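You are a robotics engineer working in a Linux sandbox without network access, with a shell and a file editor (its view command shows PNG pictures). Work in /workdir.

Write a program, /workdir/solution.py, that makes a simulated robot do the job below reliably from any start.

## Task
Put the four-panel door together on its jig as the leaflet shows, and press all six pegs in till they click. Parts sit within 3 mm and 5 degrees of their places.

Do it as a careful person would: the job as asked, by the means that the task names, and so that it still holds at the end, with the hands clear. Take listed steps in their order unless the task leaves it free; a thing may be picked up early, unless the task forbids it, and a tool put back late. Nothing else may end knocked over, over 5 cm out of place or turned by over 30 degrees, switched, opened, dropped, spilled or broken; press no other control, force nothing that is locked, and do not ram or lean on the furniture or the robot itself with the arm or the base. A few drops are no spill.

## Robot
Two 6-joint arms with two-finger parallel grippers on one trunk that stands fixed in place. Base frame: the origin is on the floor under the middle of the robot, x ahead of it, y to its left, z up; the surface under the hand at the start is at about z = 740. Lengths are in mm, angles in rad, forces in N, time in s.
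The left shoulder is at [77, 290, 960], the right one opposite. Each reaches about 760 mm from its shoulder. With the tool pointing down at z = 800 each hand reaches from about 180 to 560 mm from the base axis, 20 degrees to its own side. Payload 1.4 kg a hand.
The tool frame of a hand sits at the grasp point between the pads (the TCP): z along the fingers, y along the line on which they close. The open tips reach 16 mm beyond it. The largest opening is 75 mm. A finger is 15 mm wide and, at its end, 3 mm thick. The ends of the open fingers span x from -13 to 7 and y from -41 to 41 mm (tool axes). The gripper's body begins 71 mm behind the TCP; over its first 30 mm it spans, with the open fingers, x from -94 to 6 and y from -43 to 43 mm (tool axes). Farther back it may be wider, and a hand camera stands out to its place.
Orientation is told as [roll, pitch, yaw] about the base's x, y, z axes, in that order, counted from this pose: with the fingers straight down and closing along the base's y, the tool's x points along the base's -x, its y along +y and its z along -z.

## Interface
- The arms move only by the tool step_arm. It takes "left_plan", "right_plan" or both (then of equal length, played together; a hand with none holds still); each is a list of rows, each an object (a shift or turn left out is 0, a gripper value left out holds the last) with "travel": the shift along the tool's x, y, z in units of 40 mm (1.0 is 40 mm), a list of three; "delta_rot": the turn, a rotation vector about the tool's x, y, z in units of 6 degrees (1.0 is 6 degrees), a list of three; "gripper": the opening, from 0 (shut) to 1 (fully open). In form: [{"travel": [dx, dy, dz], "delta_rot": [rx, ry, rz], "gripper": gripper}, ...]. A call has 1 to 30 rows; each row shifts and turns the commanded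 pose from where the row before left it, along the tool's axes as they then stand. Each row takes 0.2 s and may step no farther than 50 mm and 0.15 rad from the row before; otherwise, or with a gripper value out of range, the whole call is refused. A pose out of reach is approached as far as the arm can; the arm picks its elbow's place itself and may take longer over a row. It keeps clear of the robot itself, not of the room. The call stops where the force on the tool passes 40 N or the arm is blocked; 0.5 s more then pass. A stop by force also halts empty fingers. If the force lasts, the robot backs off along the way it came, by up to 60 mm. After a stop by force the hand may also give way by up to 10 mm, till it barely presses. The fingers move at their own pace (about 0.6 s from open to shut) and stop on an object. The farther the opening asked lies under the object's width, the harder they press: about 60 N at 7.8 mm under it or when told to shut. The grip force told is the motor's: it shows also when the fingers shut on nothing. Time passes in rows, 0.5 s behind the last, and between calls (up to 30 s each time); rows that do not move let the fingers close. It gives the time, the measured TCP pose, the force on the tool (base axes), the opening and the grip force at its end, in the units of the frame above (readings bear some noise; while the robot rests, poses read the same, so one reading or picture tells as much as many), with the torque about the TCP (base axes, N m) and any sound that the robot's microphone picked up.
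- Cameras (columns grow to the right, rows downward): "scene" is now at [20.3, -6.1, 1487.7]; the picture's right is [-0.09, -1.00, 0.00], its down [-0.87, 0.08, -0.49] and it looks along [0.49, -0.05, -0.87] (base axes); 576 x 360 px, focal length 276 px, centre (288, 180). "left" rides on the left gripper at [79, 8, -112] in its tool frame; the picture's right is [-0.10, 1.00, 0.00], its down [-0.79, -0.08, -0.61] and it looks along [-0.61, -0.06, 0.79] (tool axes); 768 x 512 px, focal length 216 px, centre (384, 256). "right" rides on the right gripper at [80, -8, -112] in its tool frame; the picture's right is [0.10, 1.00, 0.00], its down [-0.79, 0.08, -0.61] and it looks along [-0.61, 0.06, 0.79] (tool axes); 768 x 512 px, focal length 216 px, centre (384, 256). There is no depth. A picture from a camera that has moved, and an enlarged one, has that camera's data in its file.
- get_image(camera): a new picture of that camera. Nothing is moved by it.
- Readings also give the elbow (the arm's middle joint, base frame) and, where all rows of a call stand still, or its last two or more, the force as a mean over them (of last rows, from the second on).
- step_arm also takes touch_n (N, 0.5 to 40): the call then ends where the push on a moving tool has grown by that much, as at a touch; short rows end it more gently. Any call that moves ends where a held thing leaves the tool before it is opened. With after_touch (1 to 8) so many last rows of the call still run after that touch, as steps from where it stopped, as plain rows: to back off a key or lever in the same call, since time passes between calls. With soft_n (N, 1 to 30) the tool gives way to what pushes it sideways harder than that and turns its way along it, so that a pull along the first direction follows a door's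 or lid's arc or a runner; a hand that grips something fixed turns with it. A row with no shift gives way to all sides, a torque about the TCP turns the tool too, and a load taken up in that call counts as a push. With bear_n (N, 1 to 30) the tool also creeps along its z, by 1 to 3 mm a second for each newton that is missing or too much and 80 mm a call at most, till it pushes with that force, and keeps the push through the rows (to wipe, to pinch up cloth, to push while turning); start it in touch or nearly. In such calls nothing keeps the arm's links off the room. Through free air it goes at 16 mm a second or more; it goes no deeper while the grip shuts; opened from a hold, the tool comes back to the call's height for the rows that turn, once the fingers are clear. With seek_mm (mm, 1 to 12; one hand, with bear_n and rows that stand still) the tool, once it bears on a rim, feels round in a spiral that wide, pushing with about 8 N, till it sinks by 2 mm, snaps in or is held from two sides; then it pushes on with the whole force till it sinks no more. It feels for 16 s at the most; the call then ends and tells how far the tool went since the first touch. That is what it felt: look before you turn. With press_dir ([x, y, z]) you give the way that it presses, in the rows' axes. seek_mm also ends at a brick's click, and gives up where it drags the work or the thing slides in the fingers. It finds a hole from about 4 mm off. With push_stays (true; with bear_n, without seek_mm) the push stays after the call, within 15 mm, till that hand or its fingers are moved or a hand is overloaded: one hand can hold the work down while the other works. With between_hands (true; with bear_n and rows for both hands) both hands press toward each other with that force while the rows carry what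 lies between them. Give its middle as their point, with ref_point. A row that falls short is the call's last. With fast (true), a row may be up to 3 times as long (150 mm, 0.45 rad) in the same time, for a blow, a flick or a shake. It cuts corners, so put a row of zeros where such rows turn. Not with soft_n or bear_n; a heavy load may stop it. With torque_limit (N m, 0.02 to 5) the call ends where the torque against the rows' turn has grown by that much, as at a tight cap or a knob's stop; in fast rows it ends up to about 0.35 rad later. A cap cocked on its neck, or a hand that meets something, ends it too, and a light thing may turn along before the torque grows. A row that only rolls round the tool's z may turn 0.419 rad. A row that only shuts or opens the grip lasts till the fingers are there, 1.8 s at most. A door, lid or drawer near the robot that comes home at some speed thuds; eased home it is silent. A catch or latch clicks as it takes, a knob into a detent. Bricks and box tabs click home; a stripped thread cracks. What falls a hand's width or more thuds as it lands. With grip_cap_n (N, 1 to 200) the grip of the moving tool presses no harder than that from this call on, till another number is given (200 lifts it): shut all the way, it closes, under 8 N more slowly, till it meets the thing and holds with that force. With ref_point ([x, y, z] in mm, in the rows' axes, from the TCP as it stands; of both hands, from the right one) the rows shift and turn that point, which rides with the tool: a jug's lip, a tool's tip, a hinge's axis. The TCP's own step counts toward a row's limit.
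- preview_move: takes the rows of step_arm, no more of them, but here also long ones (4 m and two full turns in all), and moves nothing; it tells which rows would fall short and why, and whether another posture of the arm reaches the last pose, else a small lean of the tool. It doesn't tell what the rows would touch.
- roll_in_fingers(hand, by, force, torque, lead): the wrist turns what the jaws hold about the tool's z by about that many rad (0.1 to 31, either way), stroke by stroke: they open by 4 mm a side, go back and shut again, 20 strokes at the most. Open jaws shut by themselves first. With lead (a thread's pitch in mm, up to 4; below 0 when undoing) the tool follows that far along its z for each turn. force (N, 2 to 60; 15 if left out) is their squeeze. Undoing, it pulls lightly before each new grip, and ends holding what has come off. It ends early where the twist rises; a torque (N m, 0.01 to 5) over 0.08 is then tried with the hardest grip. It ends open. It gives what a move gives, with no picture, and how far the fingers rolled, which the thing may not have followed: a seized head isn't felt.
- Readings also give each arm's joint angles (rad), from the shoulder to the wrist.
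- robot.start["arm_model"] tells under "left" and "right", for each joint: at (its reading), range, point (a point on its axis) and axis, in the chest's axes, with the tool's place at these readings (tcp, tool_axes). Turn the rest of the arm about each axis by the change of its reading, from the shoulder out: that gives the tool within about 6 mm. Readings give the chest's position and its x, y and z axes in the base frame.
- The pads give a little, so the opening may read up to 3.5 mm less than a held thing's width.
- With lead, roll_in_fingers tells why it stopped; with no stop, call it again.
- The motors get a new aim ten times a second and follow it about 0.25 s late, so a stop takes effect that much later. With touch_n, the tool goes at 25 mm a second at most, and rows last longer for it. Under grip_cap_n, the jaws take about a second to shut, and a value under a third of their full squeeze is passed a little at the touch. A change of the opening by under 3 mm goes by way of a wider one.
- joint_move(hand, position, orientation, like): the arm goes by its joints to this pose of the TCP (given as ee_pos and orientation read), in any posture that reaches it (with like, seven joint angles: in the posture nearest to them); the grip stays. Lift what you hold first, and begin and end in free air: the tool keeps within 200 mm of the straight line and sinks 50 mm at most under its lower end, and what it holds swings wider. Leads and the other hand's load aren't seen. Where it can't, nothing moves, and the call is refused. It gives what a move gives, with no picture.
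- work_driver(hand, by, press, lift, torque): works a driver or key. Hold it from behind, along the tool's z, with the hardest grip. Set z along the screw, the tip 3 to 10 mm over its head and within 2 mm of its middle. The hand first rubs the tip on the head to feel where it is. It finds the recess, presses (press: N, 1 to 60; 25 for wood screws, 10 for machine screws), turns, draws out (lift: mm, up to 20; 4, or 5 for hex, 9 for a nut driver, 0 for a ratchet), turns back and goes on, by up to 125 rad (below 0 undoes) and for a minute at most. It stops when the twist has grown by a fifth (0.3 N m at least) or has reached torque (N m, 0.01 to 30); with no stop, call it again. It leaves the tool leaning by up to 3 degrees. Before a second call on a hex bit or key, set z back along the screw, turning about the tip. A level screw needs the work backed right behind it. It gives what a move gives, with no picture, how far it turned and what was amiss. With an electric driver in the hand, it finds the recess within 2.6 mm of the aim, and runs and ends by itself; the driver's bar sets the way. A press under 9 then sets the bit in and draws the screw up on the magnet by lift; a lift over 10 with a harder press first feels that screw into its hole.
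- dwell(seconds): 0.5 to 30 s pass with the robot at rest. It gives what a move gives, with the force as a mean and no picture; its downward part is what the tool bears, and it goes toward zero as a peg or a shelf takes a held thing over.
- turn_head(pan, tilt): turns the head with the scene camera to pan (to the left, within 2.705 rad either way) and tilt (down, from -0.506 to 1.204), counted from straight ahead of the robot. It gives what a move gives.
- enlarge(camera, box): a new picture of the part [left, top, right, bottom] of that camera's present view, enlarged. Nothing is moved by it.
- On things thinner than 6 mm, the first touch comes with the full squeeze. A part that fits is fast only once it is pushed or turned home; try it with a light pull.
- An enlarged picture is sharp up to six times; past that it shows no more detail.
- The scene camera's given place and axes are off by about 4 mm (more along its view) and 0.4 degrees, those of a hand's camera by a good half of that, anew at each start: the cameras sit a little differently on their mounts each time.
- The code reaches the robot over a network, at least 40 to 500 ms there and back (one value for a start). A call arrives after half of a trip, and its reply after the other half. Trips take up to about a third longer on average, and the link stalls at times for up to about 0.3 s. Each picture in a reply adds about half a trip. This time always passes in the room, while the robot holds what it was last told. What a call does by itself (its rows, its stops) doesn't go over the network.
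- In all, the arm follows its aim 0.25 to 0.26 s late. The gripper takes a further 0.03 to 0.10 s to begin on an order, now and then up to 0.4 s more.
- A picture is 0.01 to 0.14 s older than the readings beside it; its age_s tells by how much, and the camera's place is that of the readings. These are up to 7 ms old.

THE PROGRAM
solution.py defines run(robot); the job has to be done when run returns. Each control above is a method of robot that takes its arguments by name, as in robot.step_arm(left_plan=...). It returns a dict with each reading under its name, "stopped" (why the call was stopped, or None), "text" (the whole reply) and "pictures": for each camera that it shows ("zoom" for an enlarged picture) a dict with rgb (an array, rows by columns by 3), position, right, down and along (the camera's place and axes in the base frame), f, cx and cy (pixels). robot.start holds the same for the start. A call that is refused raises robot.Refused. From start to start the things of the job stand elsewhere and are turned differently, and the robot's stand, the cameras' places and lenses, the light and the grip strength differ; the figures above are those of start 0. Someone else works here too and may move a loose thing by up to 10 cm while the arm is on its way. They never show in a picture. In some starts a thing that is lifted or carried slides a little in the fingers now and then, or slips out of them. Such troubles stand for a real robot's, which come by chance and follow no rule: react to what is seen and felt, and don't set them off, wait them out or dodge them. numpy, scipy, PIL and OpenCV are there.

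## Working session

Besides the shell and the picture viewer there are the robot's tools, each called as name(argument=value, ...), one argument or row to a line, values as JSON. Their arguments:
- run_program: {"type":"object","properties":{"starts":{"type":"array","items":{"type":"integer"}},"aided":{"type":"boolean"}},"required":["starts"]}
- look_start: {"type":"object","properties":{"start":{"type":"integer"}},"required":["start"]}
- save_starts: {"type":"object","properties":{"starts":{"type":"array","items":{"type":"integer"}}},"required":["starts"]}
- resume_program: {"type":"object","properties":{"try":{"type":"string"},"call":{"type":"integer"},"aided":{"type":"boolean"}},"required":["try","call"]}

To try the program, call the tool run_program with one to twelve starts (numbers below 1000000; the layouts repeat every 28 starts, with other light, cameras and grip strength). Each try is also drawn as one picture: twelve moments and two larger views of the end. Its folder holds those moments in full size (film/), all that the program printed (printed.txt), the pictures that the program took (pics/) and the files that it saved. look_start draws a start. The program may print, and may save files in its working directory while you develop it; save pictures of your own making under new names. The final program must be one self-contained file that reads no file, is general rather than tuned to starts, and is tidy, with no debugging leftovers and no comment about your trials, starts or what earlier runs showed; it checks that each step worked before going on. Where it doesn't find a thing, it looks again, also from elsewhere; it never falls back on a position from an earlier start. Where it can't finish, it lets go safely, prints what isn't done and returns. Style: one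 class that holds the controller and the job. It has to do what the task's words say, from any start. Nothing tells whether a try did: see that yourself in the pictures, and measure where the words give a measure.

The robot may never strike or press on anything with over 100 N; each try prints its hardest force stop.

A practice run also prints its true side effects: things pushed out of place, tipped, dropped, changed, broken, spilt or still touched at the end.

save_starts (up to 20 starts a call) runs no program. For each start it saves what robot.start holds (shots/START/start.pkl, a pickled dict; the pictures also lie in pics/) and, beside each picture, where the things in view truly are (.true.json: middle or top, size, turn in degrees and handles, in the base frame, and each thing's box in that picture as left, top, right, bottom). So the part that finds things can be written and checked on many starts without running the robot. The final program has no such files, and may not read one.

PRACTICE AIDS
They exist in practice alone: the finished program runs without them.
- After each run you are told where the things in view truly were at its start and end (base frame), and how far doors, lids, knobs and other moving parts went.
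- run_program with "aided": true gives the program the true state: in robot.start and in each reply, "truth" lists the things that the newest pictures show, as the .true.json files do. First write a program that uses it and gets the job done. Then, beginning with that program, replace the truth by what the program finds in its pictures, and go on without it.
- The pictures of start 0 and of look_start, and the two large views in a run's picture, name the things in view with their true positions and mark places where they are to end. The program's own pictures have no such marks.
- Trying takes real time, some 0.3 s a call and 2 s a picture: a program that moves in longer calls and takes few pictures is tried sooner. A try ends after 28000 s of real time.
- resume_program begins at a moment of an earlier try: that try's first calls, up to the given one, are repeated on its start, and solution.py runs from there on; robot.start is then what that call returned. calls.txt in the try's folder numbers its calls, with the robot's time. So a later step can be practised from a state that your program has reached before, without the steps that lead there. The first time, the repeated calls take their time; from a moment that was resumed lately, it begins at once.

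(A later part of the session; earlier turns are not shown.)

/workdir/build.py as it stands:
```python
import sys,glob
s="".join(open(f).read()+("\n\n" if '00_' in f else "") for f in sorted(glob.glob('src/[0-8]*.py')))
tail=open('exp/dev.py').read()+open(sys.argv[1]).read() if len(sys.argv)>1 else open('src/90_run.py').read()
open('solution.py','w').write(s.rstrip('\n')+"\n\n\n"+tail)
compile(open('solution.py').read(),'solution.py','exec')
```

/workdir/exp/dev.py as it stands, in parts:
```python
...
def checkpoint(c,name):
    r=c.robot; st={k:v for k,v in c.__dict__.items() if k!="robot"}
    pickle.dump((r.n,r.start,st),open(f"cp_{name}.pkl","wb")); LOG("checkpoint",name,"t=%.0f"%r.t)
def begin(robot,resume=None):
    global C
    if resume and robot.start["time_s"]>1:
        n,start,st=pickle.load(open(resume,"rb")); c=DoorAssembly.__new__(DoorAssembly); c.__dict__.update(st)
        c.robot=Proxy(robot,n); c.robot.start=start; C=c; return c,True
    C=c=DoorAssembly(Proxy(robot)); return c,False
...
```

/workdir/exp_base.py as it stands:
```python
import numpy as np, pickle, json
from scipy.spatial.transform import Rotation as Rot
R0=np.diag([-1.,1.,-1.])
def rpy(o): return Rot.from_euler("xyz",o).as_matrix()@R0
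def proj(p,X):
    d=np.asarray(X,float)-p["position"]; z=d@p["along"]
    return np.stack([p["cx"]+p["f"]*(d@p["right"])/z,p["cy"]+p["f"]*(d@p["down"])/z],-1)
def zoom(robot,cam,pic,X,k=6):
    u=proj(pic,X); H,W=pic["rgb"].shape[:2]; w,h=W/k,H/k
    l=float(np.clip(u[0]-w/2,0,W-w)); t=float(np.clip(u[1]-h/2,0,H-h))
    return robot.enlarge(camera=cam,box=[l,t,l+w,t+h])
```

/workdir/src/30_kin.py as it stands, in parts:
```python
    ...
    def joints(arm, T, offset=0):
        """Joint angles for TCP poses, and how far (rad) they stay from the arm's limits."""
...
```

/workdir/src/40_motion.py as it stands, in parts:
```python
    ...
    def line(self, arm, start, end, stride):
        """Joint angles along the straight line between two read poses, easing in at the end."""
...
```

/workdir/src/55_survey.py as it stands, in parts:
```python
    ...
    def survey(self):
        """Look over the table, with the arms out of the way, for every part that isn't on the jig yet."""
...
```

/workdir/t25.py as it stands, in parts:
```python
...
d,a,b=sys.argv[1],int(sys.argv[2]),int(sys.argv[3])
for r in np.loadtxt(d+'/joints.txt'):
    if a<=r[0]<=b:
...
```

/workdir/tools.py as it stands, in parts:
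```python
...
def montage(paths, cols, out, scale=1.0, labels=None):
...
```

View /workdir/tmp/m.png

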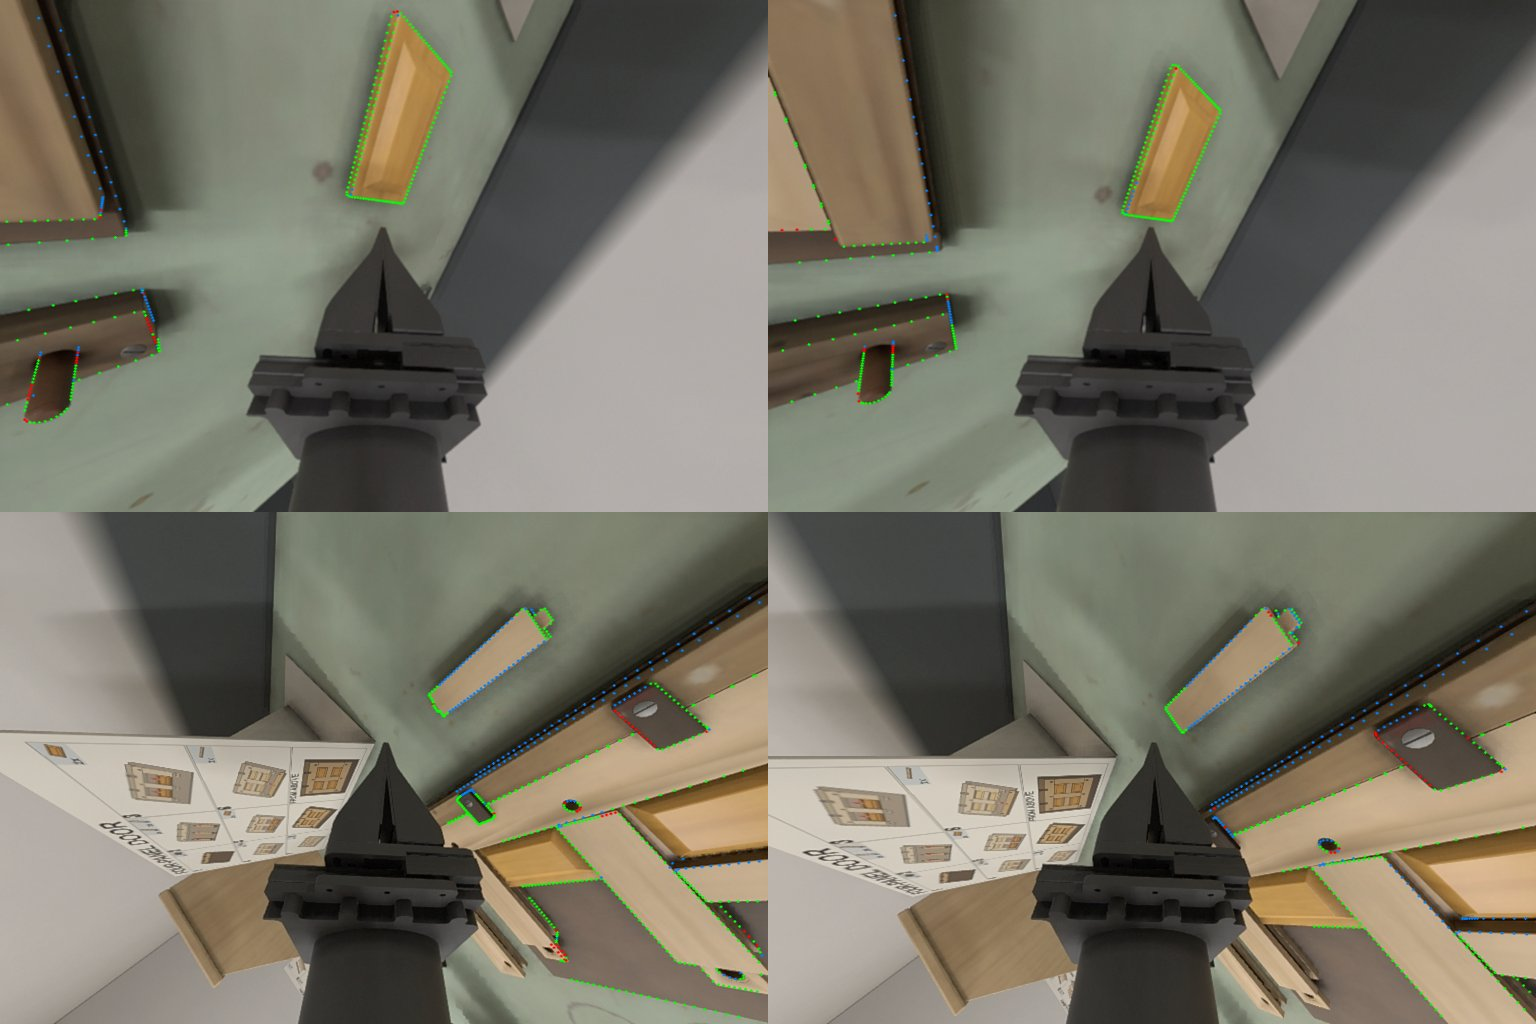

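```bash
cd /workdir; cat plot.py | head -30; cat > t27.py <<'E'
import glob
from vt import *
from tools import montage
from plot import *
rows=[]
for k,d in enumerate(sorted(glob.glob('runs/03[12]_start*'))):
    J=np.loadtxt(d+'/joints.txt')
    for side in(1,-1):
        j=J[J[:,1]==side]
        dq=np.diff(j[:,9:15],axis=0); j=j[1:]
        for a,b in zip(j,dq): rows.append(np.r_[k,side,a[9:15],a[3:9]-a[9:15],b,a[15:18]])
R=np.array(rows); np.save('tmp/lag.npy',R); print(R.shape)
q=R[:,2:8]; e=R[:,8:14]*1e3; mv=R[:,14:20]
c=np.cumsum(q[:,1:4],1)
lev2=264*np.sin(c[:,0])+252*np.sin(c[:,1]-.24)*.6+100*np.sin(c[:,2])*.4
ims=[]
for jn in range(6):
    im=np.full((400,560,3),255,np.uint8)
    X=lambda v:int((v-50)*1.2); Y=lambda v:int(200-v*3.5)
    for v in range(-50,51,10): cv2.line(im,(0,Y(v)),(560,Y(v)),(220,220,220)); cv2.putText(im,str(v),(0,Y(v)),0,.35,(0,0,0))
    for v in range(100,501,100): cv2.putText(im,str(v),(X(v),395),0,.35,(0,0,0))
    for l,ee,m in zip(lev2,e[:,jn],mv[:,jn]):
        if abs(m)>.03: cv2.circle(im,(X(l),Y(ee)),1,(0,0,255) if m>0 else (255,0,0),-1)
    ims.append(im)
montage(ims,3,'tmp/m.png',1,['j%d'%(k+1) for k in range(6)])
E
python3 t27.py
```

```text
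import numpy as np, cv2
def scatter(sets,xr,yr,title='',size=(300,260),line=False):
    im=np.full((size[1],size[0],3),255,np.uint8)
    f=lambda x,y:(int((x-xr[0])/(xr[1]-xr[0])*size[0]),int((yr[1]-y)/(yr[1]-yr[0])*size[1]))
    for r,ax in((xr,0),(yr,1)):
        st=10**np.floor(np.log10((r[1]-r[0])/2.5))
        for v in np.arange(np.ceil(r[0]/st),r[1]/st)*st:
            p,q=(f(v,yr[0]),f(v,yr[1])) if ax==0 else (f(xr[0],v),f(xr[1],v))
            cv2.line(im,p,q,(120,)*3 if abs(v)<1e-9 else (225,)*3,1)
    cols=[(255,0,0),(0,0,255),(0,160,0),(0,160,200),(160,0,160),(0,0,0)]
    for k,(x,y) in enumerate(sets):
        P=[f(a,b) for a,b in zip(x,y)]
        for p in P: cv2.circle(im,p,2,cols[k%6],-1)
        if line: cv2.polylines(im,[np.array(P,np.int32)],False,cols[k%6])
    cv2.putText(im,title,(4,12),0,.45,(0,0,0),1); cv2.rectangle(im,(0,0),(size[0]-1,size[1]-1),(0,0,0))
    return im
(6663, 23)
```

View /workdir/tmp/m.png

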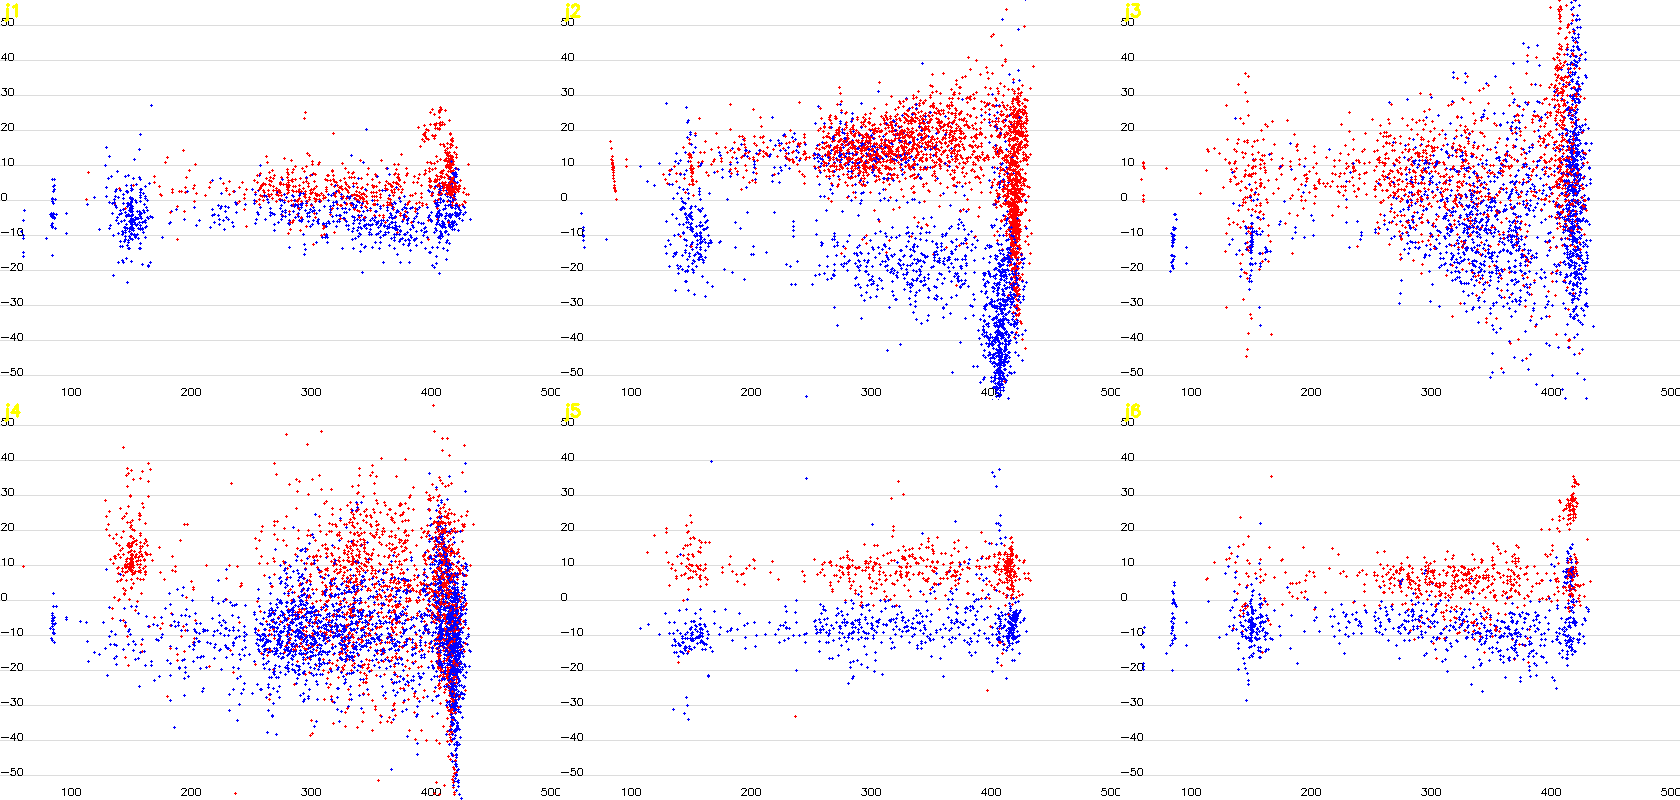

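```bash
cd /workdir
cat > exp/e30.py <<'E'
def run(robot):
    c,res=begin(robot,None)
    c.survey(); checkpoint(c,"01")
E
python3 build.py exp/e30.py
```

```text
(no output)
```

run_program(
  starts=[39,42,43,44,45,46,48,49,51,53],
)

```text
start 39: the program ran to its end; ended at 14 s after 10 calls; force stops 0; side effects: none; picture: runs/033_start39/film.png
truly, at the start (base frame, mm): end rail middle [581.0, 312.0, 749.0], turned -94.0 degrees; lock rail middle [406.0, 501.0, 749.0], turned 61.0 degrees; end rail middle [697.0, 386.0, 749.0], turned -180.0 degrees; short muntin middle [394.0, -241.0, 749.0], turned 43.0 degrees; raised panel middle [506.0, -244.0, 749.0], turned -14.0 degrees; raised panel middle [750.0, -45.0, 749.0], turned -122.0 degrees; short muntin middle [542.0, -343.0, 749.0], turned -168.0 degrees; raised panel middle [322.0, -370.0, 749.0], turned 160.0 degrees; raised panel middle [663.0, -333.0, 749.0], turned -70.0 degrees; loose door stile middle [540.0, 242.0, 749.0], turned -177.0 degrees; walnut peg middle [456.0, -144.0, 761.0], turned -90.0 degrees; walnut peg middle [492.0, -144.0, 761.0], turned -90.0 degrees; walnut peg middle [528.0, -144.0, 761.0], turned -90.0 degrees; walnut peg middle [564.0, -144.0, 761.0], turned -90.0 degrees; walnut peg middle [600.0, -144.0, 761.0], turned -90.0 degrees; walnut peg middle [636.0, -144.0, 761.0], turned -90.0 degrees
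truly, at the end (base frame, mm): end rail middle [581.0, 312.0, 749.0], turned -94.0 degrees; lock rail middle [406.0, 501.0, 749.0], turned 61.0 degrees; end rail middle [697.0, 386.0, 749.0], turned -180.0 degrees; short muntin middle [394.0, -241.0, 749.0], turned 43.0 degrees; raised panel middle [506.0, -244.0, 749.0], turned -14.0 degrees; raised panel middle [750.0, -45.0, 749.0], turned -122.0 degrees; short muntin middle [542.0, -343.0, 749.0], turned -168.0 degrees; raised panel middle [322.0, -370.0, 749.0], turned 160.0 degrees; raised panel middle [663.0, -333.0, 749.0], turned -70.0 degrees; loose door stile middle [540.0, 242.0, 749.0], turned -177.0 degrees; walnut peg middle [456.0, -144.0, 761.0], turned -90.0 degrees; walnut peg middle [492.0, -144.0, 761.0], turned -90.0 degrees; walnut peg middle [528.0, -144.0, 761.0], turned -90.0 degrees

start 42: the program ran to its end; ended at 13 s after 10 calls; force stops 0; side effects: none; picture: runs/033_start42/film.png
truly, at the start (base frame, mm): end rail middle [559.0, 260.0, 749.0], turned -97.0 degrees; lock rail middle [457.0, 414.0, 749.0], turned -38.0 degrees; end rail middle [619.0, 353.0, 749.0], turned -97.0 degrees; short muntin middle [327.0, -14.0, 749.0], turned 166.0 degrees; raised panel middle [361.0, -210.0, 749.0], turned 159.0 degrees; raised panel middle [734.0, -41.0, 749.0], turned -80.0 degrees; short muntin middle [537.0, -289.0, 749.0], turned -75.0 degrees; raised panel middle [593.0, -407.0, 749.0], turned 61.0 degrees; raised panel middle [449.0, -444.0, 749.0], turned -137.0 degrees; loose door stile middle [555.0, 192.0, 749.0], turned 177.0 degrees; walnut peg middle [456.0, -194.0, 761.0], turned -90.0 degrees; walnut peg middle [492.0, -194.0, 761.0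], turned -90.0 degrees; walnut peg middle [528.0, -194.0, 761.0], turned -90.0 degrees; walnut peg middle [564.0, -194.0, 761.0], turned -90.0 degrees; door jig middle [547.0, 0.0, 756.0], turned -90.0 degrees
truly, at the end (base frame, mm): end rail middle [559.0, 260.0, 749.0], turned -97.0 degrees; lock rail middle [457.0, 414.0, 749.0], turned -38.0 degrees; end rail middle [619.0, 353.0, 749.0], turned -97.0 degrees; short muntin middle [327.0, -14.0, 749.0], turned 166.0 degrees; raised panel middle [361.0, -210.0, 749.0], turned 159.0 degrees; raised panel middle [734.0, -41.0, 749.0], turned -80.0 degrees; short muntin middle [537.0, -289.0, 749.0], turned -75.0 degrees; raised panel middle [593.0, -407.0, 749.0], turned 61.0 degrees; raised panel middle [449.0, -444.0, 749.0], turned -137.0 degrees; loose door stile middle [555.0, 192.0, 749.0], turned 177.0 degrees; walnut peg middle [456.0, -194.0, 761.0], turned -90.0 degrees; walnut peg middle [492.0, -194.0, 761.0], turned -90.0 degrees; walnut peg middle [528.0, -194.0, 761.0], turned -90.0 degrees; walnut peg middle [564.0, -194.0, 761.0], turned -90.0 degrees

start 43: the program ran to its end; ended at 10 s after 10 calls; force stops 0; side effects: none; picture: runs/033_start43/film.png
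truly, at the start (base frame, mm): end rail middle [447.0, 287.0, 749.0], turned -86.0 degrees; lock rail middle [581.0, 463.0, 749.0], turned -60.0 degrees; end rail middle [301.0, 370.0, 749.0], turned 108.0 degrees; short muntin middle [651.0, -297.0, 749.0], turned 87.0 degrees; raised panel middle [530.0, -349.0, 749.0], turned 161.0 degrees; raised panel middle [408.0, -510.0, 749.0], turned 11.0 degrees; short muntin middle [503.0, -272.0, 749.0], turned -1.0 degrees; raised panel middle [304.0, -337.0, 749.0], turned -157.0 degrees; raised panel middle [567.0, -467.0, 749.0], turned -53.0 degrees; loose door stile middle [550.0, 200.0, 749.0], turned 176.0 degrees; walnut peg middle [406.0, -194.0, 761.0], turned -90.0 degrees; walnut peg middle [442.0, -194.0, 761.0], turned -90.0 degrees; walnut peg middle [478.0, -194.0, 761.0], turned -90.0 degrees; walnut peg middle [514.0, -194.0, 761.0], turned -90.0 degrees; door jig middle [497.0, 0.0, 756.0], turned -90.0 degrees
truly, at the end (base frame, mm): end rail middle [447.0, 287.0, 749.0], turned -86.0 degrees; lock rail middle [581.0, 463.0, 749.0], turned -60.0 degrees; end rail middle [301.0, 370.0, 749.0], turned 108.0 degrees; short muntin middle [651.0, -297.0, 749.0], turned 87.0 degrees; raised panel middle [530.0, -349.0, 749.0], turned 161.0 degrees; raised panel middle [408.0, -510.0, 749.0], turned 11.0 degrees; short muntin middle [503.0, -272.0, 749.0], turned -1.0 degrees; raised panel middle [304.0, -337.0, 749.0], turned -157.0 degrees; raised panel middle [567.0, -467.0, 749.0], turned -53.0 degrees; loose door stile middle [550.0, 200.0, 749.0], turned 176.0 degrees; walnut peg middle [406.0, -194.0, 761.0], turned -90.0 degrees; walnut peg middle [442.0, -194.0, 761.0], turned -90.0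 degrees; walnut peg middle [478.0, -194.0, 761.0], turned -90.0 degrees

start 44: the program ran to its end; ended at 10 s after 10 calls; force stops 0; side effects: none; picture: runs/033_start44/film.png
truly, at the start (base frame, mm): end rail middle [521.0, 273.0, 749.0], turned -90.0 degrees; lock rail middle [420.0, 438.0, 749.0], turned 100.0 degrees; end rail middle [482.0, 327.0, 749.0], turned -89.0 degrees; short muntin middle [257.0, -123.0, 749.0], turned -161.0 degrees; raised panel middle [257.0, -315.0, 749.0], turned -85.0 degrees; raised panel middle [597.0, -366.0, 749.0], turned -131.0 degrees; short muntin middle [678.0, -104.0, 749.0], turned 15.0 degrees; raised panel middle [419.0, -380.0, 749.0], turned -80.0 degrees; raised panel middle [566.0, -505.0, 749.0], turned 17.0 degrees; loose door stile middle [523.0, 202.0, 749.0], turned 176.0 degrees; walnut peg middle [406.0, -194.0, 761.0], turned -90.0 degrees; walnut peg middle [442.0, -194.0, 761.0], turned -90.0 degrees; walnut peg middle [478.0, -194.0, 761.0], turned -90.0 degrees; walnut peg middle [514.0, -194.0, 761.0], turned -90.0 degrees; door jig middle [497.0, 0.0, 756.0], turned -90.0 degrees
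truly, at the end (base frame, mm): end rail middle [521.0, 273.0, 749.0], turned -90.0 degrees; lock rail middle [420.0, 438.0, 749.0], turned 100.0 degrees; end rail middle [482.0, 327.0, 749.0], turned -89.0 degrees; short muntin middle [257.0, -123.0, 749.0], turned -161.0 degrees; raised panel middle [257.0, -315.0, 749.0], turned -85.0 degrees; raised panel middle [597.0, -366.0, 749.0], turned -131.0 degrees; short muntin middle [678.0, -104.0, 749.0], turned 15.0 degrees; raised panel middle [419.0, -380.0, 749.0], turned -80.0 degrees; raised panel middle [566.0, -505.0, 749.0], turned 17.0 degrees; loose door stile middle [523.0, 202.0, 749.0], turned 176.0 degrees; walnut peg middle [406.0, -194.0, 761.0], turned -90.0 degrees; walnut peg middle [442.0, -194.0, 761.0], turned -90.0 degrees; walnut peg middle [478.0, -194.0, 761.0], turned -90.0 degrees; walnut peg middle [514.0, -194.0, 761.0], turned -90.0 degrees

start 45: the program ran to its end; ended at 14 s after 10 calls; force stops 0; side effects: none; picture: runs/033_start45/film.png
truly, at the start (base frame, mm): end rail middle [390.0, 257.0, 749.0], turned 96.0 degrees; lock rail middle [596.0, 366.0, 749.0], turned -10.0 degrees; end rail middle [361.0, 359.0, 749.0], turned 65.0 degrees; short muntin middle [287.0, -74.0, 749.0], turned -171.0 degrees; raised panel middle [321.0, -281.0, 749.0], turned -7.0 degrees; raised panel middle [598.0, -400.0, 749.0], turned 4.0 degrees; short muntin middle [727.0, -73.0, 749.0], turned 102.0 degrees; raised panel middle [481.0, -432.0, 749.0], turned 107.0 degrees; raised panel middle [539.0, -273.0, 749.0], turned 3.0 degrees; loose door stile middle [511.0, 199.0, 749.0], turned 180.0 degrees; walnut peg middle [406.0, -194.0, 761.0], turned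 -90.0 degrees; walnut peg middle [442.0, -194.0, 761.0], turned -90.0 degrees; walnut peg middle [478.0, -194.0, 761.0], turned -90.0 degrees; walnut peg middle [514.0, -194.0, 761.0], turned -90.0 degrees; walnut peg middle [550.0, -194.0, 761.0], turned -90.0 degrees; walnut peg middle [586.0, -194.0, 761.0], turned -90.0 degrees
truly, at the end (base frame, mm): end rail middle [390.0, 257.0, 749.0], turned 96.0 degrees; lock rail middle [596.0, 366.0, 749.0], turned -10.0 degrees; end rail middle [361.0, 359.0, 749.0], turned 65.0 degrees; short muntin middle [287.0, -74.0, 749.0], turned -171.0 degrees; raised panel middle [321.0, -281.0, 749.0], turned -7.0 degrees; raised panel middle [598.0, -400.0, 749.0], turned 4.0 degrees; short muntin middle [727.0, -73.0, 749.0], turned 102.0 degrees; raised panel middle [481.0, -432.0, 749.0], turned 107.0 degrees; raised panel middle [539.0, -273.0, 749.0], turned 3.0 degrees; loose door stile middle [511.0, 199.0, 749.0], turned 180.0 degrees; walnut peg middle [406.0, -194.0, 761.0], turned -90.0 degrees; walnut peg middle [442.0, -194.0, 761.0], turned -90.0 degrees; walnut peg middle [478.0, -194.0, 761.0], turned -90.0 degrees; walnut peg middle [514.0, -194.0, 761.0], turned -90.0 degrees; walnut peg middle [550.0, -194.0, 761.0], turned -90.0 degrees

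start 46: the program ran to its end; ended at 17 s after 10 calls; force stops 0; side effects: none; picture: runs/033_start46/film.png
truly, at the start (base frame, mm): end rail middle [398.0, 215.0, 749.0], turned 10.0 degrees; lock rail middle [547.0, 347.0, 749.0], turned -145.0 degrees; end rail middle [565.0, 195.0, 749.0], turned -84.0 degrees; short muntin middle [317.0, -213.0, 749.0], turned 114.0 degrees; raised panel middle [351.0, -425.0, 749.0], turned 89.0 degrees; raised panel middle [502.0, -470.0, 749.0], turned 3.0 degrees; short muntin middle [697.0, -249.0, 749.0], turned 2.0 degrees; raised panel middle [364.0, -578.0, 749.0], turned 56.0 degrees; raised panel middle [591.0, -622.0, 749.0], turned 118.0 degrees; loose door stile middle [520.0, 92.0, 749.0], turned -177.0 degrees; walnut peg middle [406.0, -294.0, 761.0], turned -90.0 degrees; walnut peg middle [442.0, -294.0, 761.0], turned -90.0 degrees; walnut peg middle [478.0, -294.0, 761.0], turned -90.0 degrees; walnut peg middle [514.0, -294.0, 761.0], turned -90.0 degrees; walnut peg middle [550.0, -294.0, 761.0], turned -90.0 degrees; walnut peg middle [586.0, -294.0, 761.0], turned -90.0 degrees
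truly, at the end (base frame, mm): end rail middle [398.0, 215.0, 749.0], turned 10.0 degrees; lock rail middle [547.0, 347.0, 749.0], turned -145.0 degrees; end rail middle [565.0, 195.0, 749.0], turned -84.0 degrees; short muntin middle [317.0, -213.0, 749.0], turned 114.0 degrees; raised panel middle [351.0, -425.0, 749.0], turned 89.0 degrees; raised panel middle [502.0, -470.0, 749.0], turned 3.0 degrees; short muntin middle [697.0, -249.0, 749.0], turned 2.0 degrees; raised panel middle [364.0, -578.0, 749.0], turned 56.0 degrees; raised panel middle [591.0, -622.0, 749.0], turned 118.0 degrees; loose door stile middle [520.0, 92.0, 749.0], turned -177.0 degrees; walnut peg middle [406.0, -294.0, 761.0], turned -90.0 degrees; walnut peg middle [442.0, -294.0, 761.0], turned -90.0 degrees; walnut peg middle [478.0, -294.0, 761.0], turned -90.0 degrees; walnut peg middle [514.0, -294.0, 761.0], turned -90.0 degrees; walnut peg middle [550.0, -294.0, 761.0], turned -90.0 degrees

start 48: the program ran to its end; ended at 14 s after 10 calls; force stops 0; side effects: none; picture: runs/033_start48/film.png
truly, at the start (base frame, mm): end rail middle [498.0, 310.0, 749.0], turned -93.0 degrees; lock rail middle [286.0, 440.0, 749.0], turned -35.0 degrees; end rail middle [579.0, 470.0, 749.0], turned -166.0 degrees; short muntin middle [273.0, -115.0, 749.0], turned -17.0 degrees; raised panel middle [293.0, 53.0, 749.0], turned 77.0 degrees; raised panel middle [570.0, -295.0, 749.0], turned -61.0 degrees; short muntin middle [295.0, -294.0, 749.0], turned 136.0 degrees; raised panel middle [419.0, -429.0, 749.0], turned 107.0 degrees; raised panel middle [450.0, -306.0, 749.0], turned 65.0 degrees; loose door stile middle [523.0, 253.0, 749.0], turned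 -180.0 degrees; walnut peg middle [406.0, -144.0, 761.0], turned -90.0 degrees; walnut peg middle [442.0, -144.0, 761.0], turned -90.0 degrees; walnut peg middle [478.0, -144.0, 761.0], turned -90.0 degrees; walnut peg middle [514.0, -144.0, 761.0], turned -90.0 degrees; walnut peg middle [550.0, -144.0, 761.0], turned -90.0 degrees; walnut peg middle [586.0, -144.0, 761.0], turned -90.0 degrees
truly, at the end (base frame, mm): end rail middle [498.0, 310.0, 749.0], turned -93.0 degrees; lock rail middle [286.0, 440.0, 749.0], turned -35.0 degrees; end rail middle [579.0, 470.0, 749.0], turned -166.0 degrees; short muntin middle [273.0, -115.0, 749.0], turned -17.0 degrees; raised panel middle [293.0, 53.0, 749.0], turned 77.0 degrees; raised panel middle [570.0, -295.0, 749.0], turned -61.0 degrees; short muntin middle [295.0, -294.0, 749.0], turned 136.0 degrees; raised panel middle [419.0, -429.0, 749.0], turned 107.0 degrees; raised panel middle [450.0, -306.0, 749.0], turned 65.0 degrees; loose door stile middle [523.0, 253.0, 749.0], turned -180.0 degrees; walnut peg middle [406.0, -144.0, 761.0], turned -90.0 degrees; walnut peg middle [442.0, -144.0, 761.0], turned -90.0 degrees; walnut peg middle [478.0, -144.0, 761.0], turned -90.0 degrees; walnut peg middle [514.0, -144.0, 761.0], turned -90.0 degrees; walnut peg middle [550.0, -144.0, 761.0], turned -90.0 degrees

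start 49: the program ran to its end; ended at 12 s after 10 calls; force stops 0; side effects: none; picture: runs/033_start49/film.png
truly, at the start (base frame, mm): end rail middle [550.0, 161.0, 749.0], turned -95.0 degrees; lock rail middle [555.0, 317.0, 749.0], turned -61.0 degrees; end rail middle [505.0, 231.0, 749.0], turned -90.0 degrees; short muntin middle [270.0, -293.0, 749.0], turned 91.0 degrees; raised panel middle [469.0, -387.0, 749.0], turned -159.0 degrees; raised panel middle [433.0, -652.0, 749.0], turned 145.0 degrees; short muntin middle [593.0, -383.0, 749.0], turned 88.0 degrees; raised panel middle [424.0, -540.0, 749.0], turned 15.0 degrees; raised panel middle [598.0, -517.0, 749.0], turned 172.0 degrees; loose door stile middle [511.0, 99.0, 749.0], turned 180.0 degrees; walnut peg middle [406.0, -294.0, 761.0], turned -90.0 degrees; walnut peg middle [442.0, -294.0, 761.0], turned -90.0 degrees; walnut peg middle [478.0, -294.0, 761.0], turned -90.0 degrees; walnut peg middle [514.0, -294.0, 761.0], turned -90.0 degrees; walnut peg middle [550.0, -294.0, 761.0], turned -90.0 degrees; walnut peg middle [586.0, -294.0, 761.0], turned -90.0 degrees
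truly, at the end (base frame, mm): end rail middle [550.0, 161.0, 749.0], turned -95.0 degrees; lock rail middle [555.0, 317.0, 749.0], turned -61.0 degrees; end rail middle [505.0, 231.0, 749.0], turned -90.0 degrees; short muntin middle [270.0, -293.0, 749.0], turned 91.0 degrees; raised panel middle [469.0, -387.0, 749.0], turned -159.0 degrees; raised panel middle [433.0, -652.0, 749.0], turned 145.0 degrees; short muntin middle [593.0, -383.0, 749.0], turned 88.0 degrees; raised panel middle [424.0, -540.0, 749.0], turned 15.0 degrees; raised panel middle [598.0, -517.0, 749.0], turned 172.0 degrees; loose door stile middle [511.0, 99.0, 749.0], turned 180.0 degrees; walnut peg middle [406.0, -294.0, 761.0], turned -90.0 degrees; walnut peg middle [442.0, -294.0, 761.0], turned -90.0 degrees; walnut peg middle [478.0, -294.0, 761.0], turned -90.0 degrees; walnut peg middle [514.0, -294.0, 761.0], turned -90.0 degrees

start 51: the program ran to its end; ended at 10 s after 10 calls; force stops 0; side effects: none; picture: runs/033_start51/film.png
truly, at the start (base frame, mm): end rail middle [557.0, 332.0, 749.0], turned 87.0 degrees; lock rail middle [343.0, 380.0, 749.0], turned -90.0 degrees; end rail middle [463.0, 493.0, 749.0], turned 63.0 degrees; short muntin middle [509.0, -337.0, 749.0], turned 107.0 degrees; raised panel middle [530.0, -499.0, 749.0], turned 178.0 degrees; raised panel middle [633.0, -280.0, 749.0], turned 66.0 degrees; short muntin middle [667.0, 44.0, 749.0], turned 122.0 degrees; raised panel middle [392.0, -475.0, 749.0], turned -144.0 degrees; raised panel middle [644.0, -448.0, 749.0], turned -95.0 degrees; loose door stile middle [496.0, 224.0, 749.0], turned -162.0 degrees; walnut peg middle [406.0, -194.0, 761.0],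 turned -90.0 degrees; walnut peg middle [442.0, -194.0, 761.0], turned -90.0 degrees; walnut peg middle [478.0, -194.0, 761.0], turned -90.0 degrees; walnut peg middle [514.0, -194.0, 761.0], turned -90.0 degrees; walnut peg middle [550.0, -194.0, 761.0], turned -90.0 degrees; door jig middle [497.0, 0.0, 756.0], turned -90.0 degrees
truly, at the end (base frame, mm): end rail middle [557.0, 332.0, 749.0], turned 87.0 degrees; lock rail middle [343.0, 380.0, 749.0], turned -90.0 degrees; end rail middle [463.0, 493.0, 749.0], turned 63.0 degrees; short muntin middle [509.0, -337.0, 749.0], turned 107.0 degrees; raised panel middle [530.0, -499.0, 749.0], turned 178.0 degrees; raised panel middle [633.0, -280.0, 749.0], turned 66.0 degrees; short muntin middle [667.0, 44.0, 749.0], turned 122.0 degrees; raised panel middle [392.0, -475.0, 749.0], turned -144.0 degrees; raised panel middle [644.0, -448.0, 749.0], turned -95.0 degrees; loose door stile middle [496.0, 224.0, 749.0], turned -162.0 degrees; walnut peg middle [406.0, -194.0, 761.0], turned -90.0 degrees; walnut peg middle [442.0, -194.0, 761.0], turned -90.0 degrees; walnut peg middle [478.0, -194.0, 761.0], turned -90.0 degrees; walnut peg middle [514.0, -194.0, 761.0], turned -90.0 degrees; walnut peg middle [550.0, -194.0, 761.0], turned -90.0 degrees

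start 53: the program ran to its end; ended at 13 s after 10 calls; force stops 0; side effects: none; picture: runs/033_start53/film.png
truly, at the start (base frame, mm): end rail middle [536.0, 253.0, 749.0], turned -89.0 degrees; lock rail middle [543.0, 458.0, 749.0], turned -165.0 degrees; end rail middle [368.0, 284.0, 749.0], turned -61.0 degrees; short muntin middle [619.0, -380.0, 749.0], turned 178.0 degrees; raised panel middle [275.0, -196.0, 749.0], turned -66.0 degrees; raised panel middle [529.0, -296.0, 749.0], turned 147.0 degrees; short muntin middle [637.0, -291.0, 749.0], turned 74.0 degrees; raised panel middle [433.0, -423.0, 749.0], turned -8.0 degrees; raised panel middle [609.0, -513.0, 749.0], turned -26.0 degrees; loose door stile middle [485.0, 183.0, 749.0], turned 180.0 degrees; walnut peg middle [406.0, -194.0, 761.0], turned -90.0 degrees; walnut peg middle [442.0, -194.0, 761.0], turned -90.0 degrees; walnut peg middle [478.0, -194.0, 761.0], turned -90.0 degrees; walnut peg middle [514.0, -194.0, 761.0], turned -90.0 degrees; walnut peg middle [550.0, -194.0, 761.0], turned -90.0 degrees; walnut peg middle [586.0, -194.0, 761.0], turned -90.0 degrees
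truly, at the end (base frame, mm): end rail middle [536.0, 253.0, 749.0], turned -89.0 degrees; lock rail middle [543.0, 458.0, 749.0], turned -165.0 degrees; end rail middle [368.0, 284.0, 749.0], turned -61.0 degrees; short muntin middle [619.0, -380.0, 749.0], turned 178.0 degrees; raised panel middle [275.0, -196.0, 749.0], turned -66.0 degrees; raised panel middle [529.0, -296.0, 749.0], turned 147.0 degrees; short muntin middle [637.0, -291.0, 749.0], turned 74.0 degrees; raised panel middle [433.0, -423.0, 749.0], turned -8.0 degrees; raised panel middle [609.0, -513.0, 749.0], turned -26.0 degrees; loose door stile middle [485.0, 183.0, 749.0], turned 180.0 degrees; walnut peg middle [406.0, -194.0, 761.0], turned -90.0 degrees; walnut peg middle [442.0, -194.0, 761.0], turned -90.0 degrees; walnut peg middle [478.0, -194.0, 761.0], turned -90.0 degrees
```

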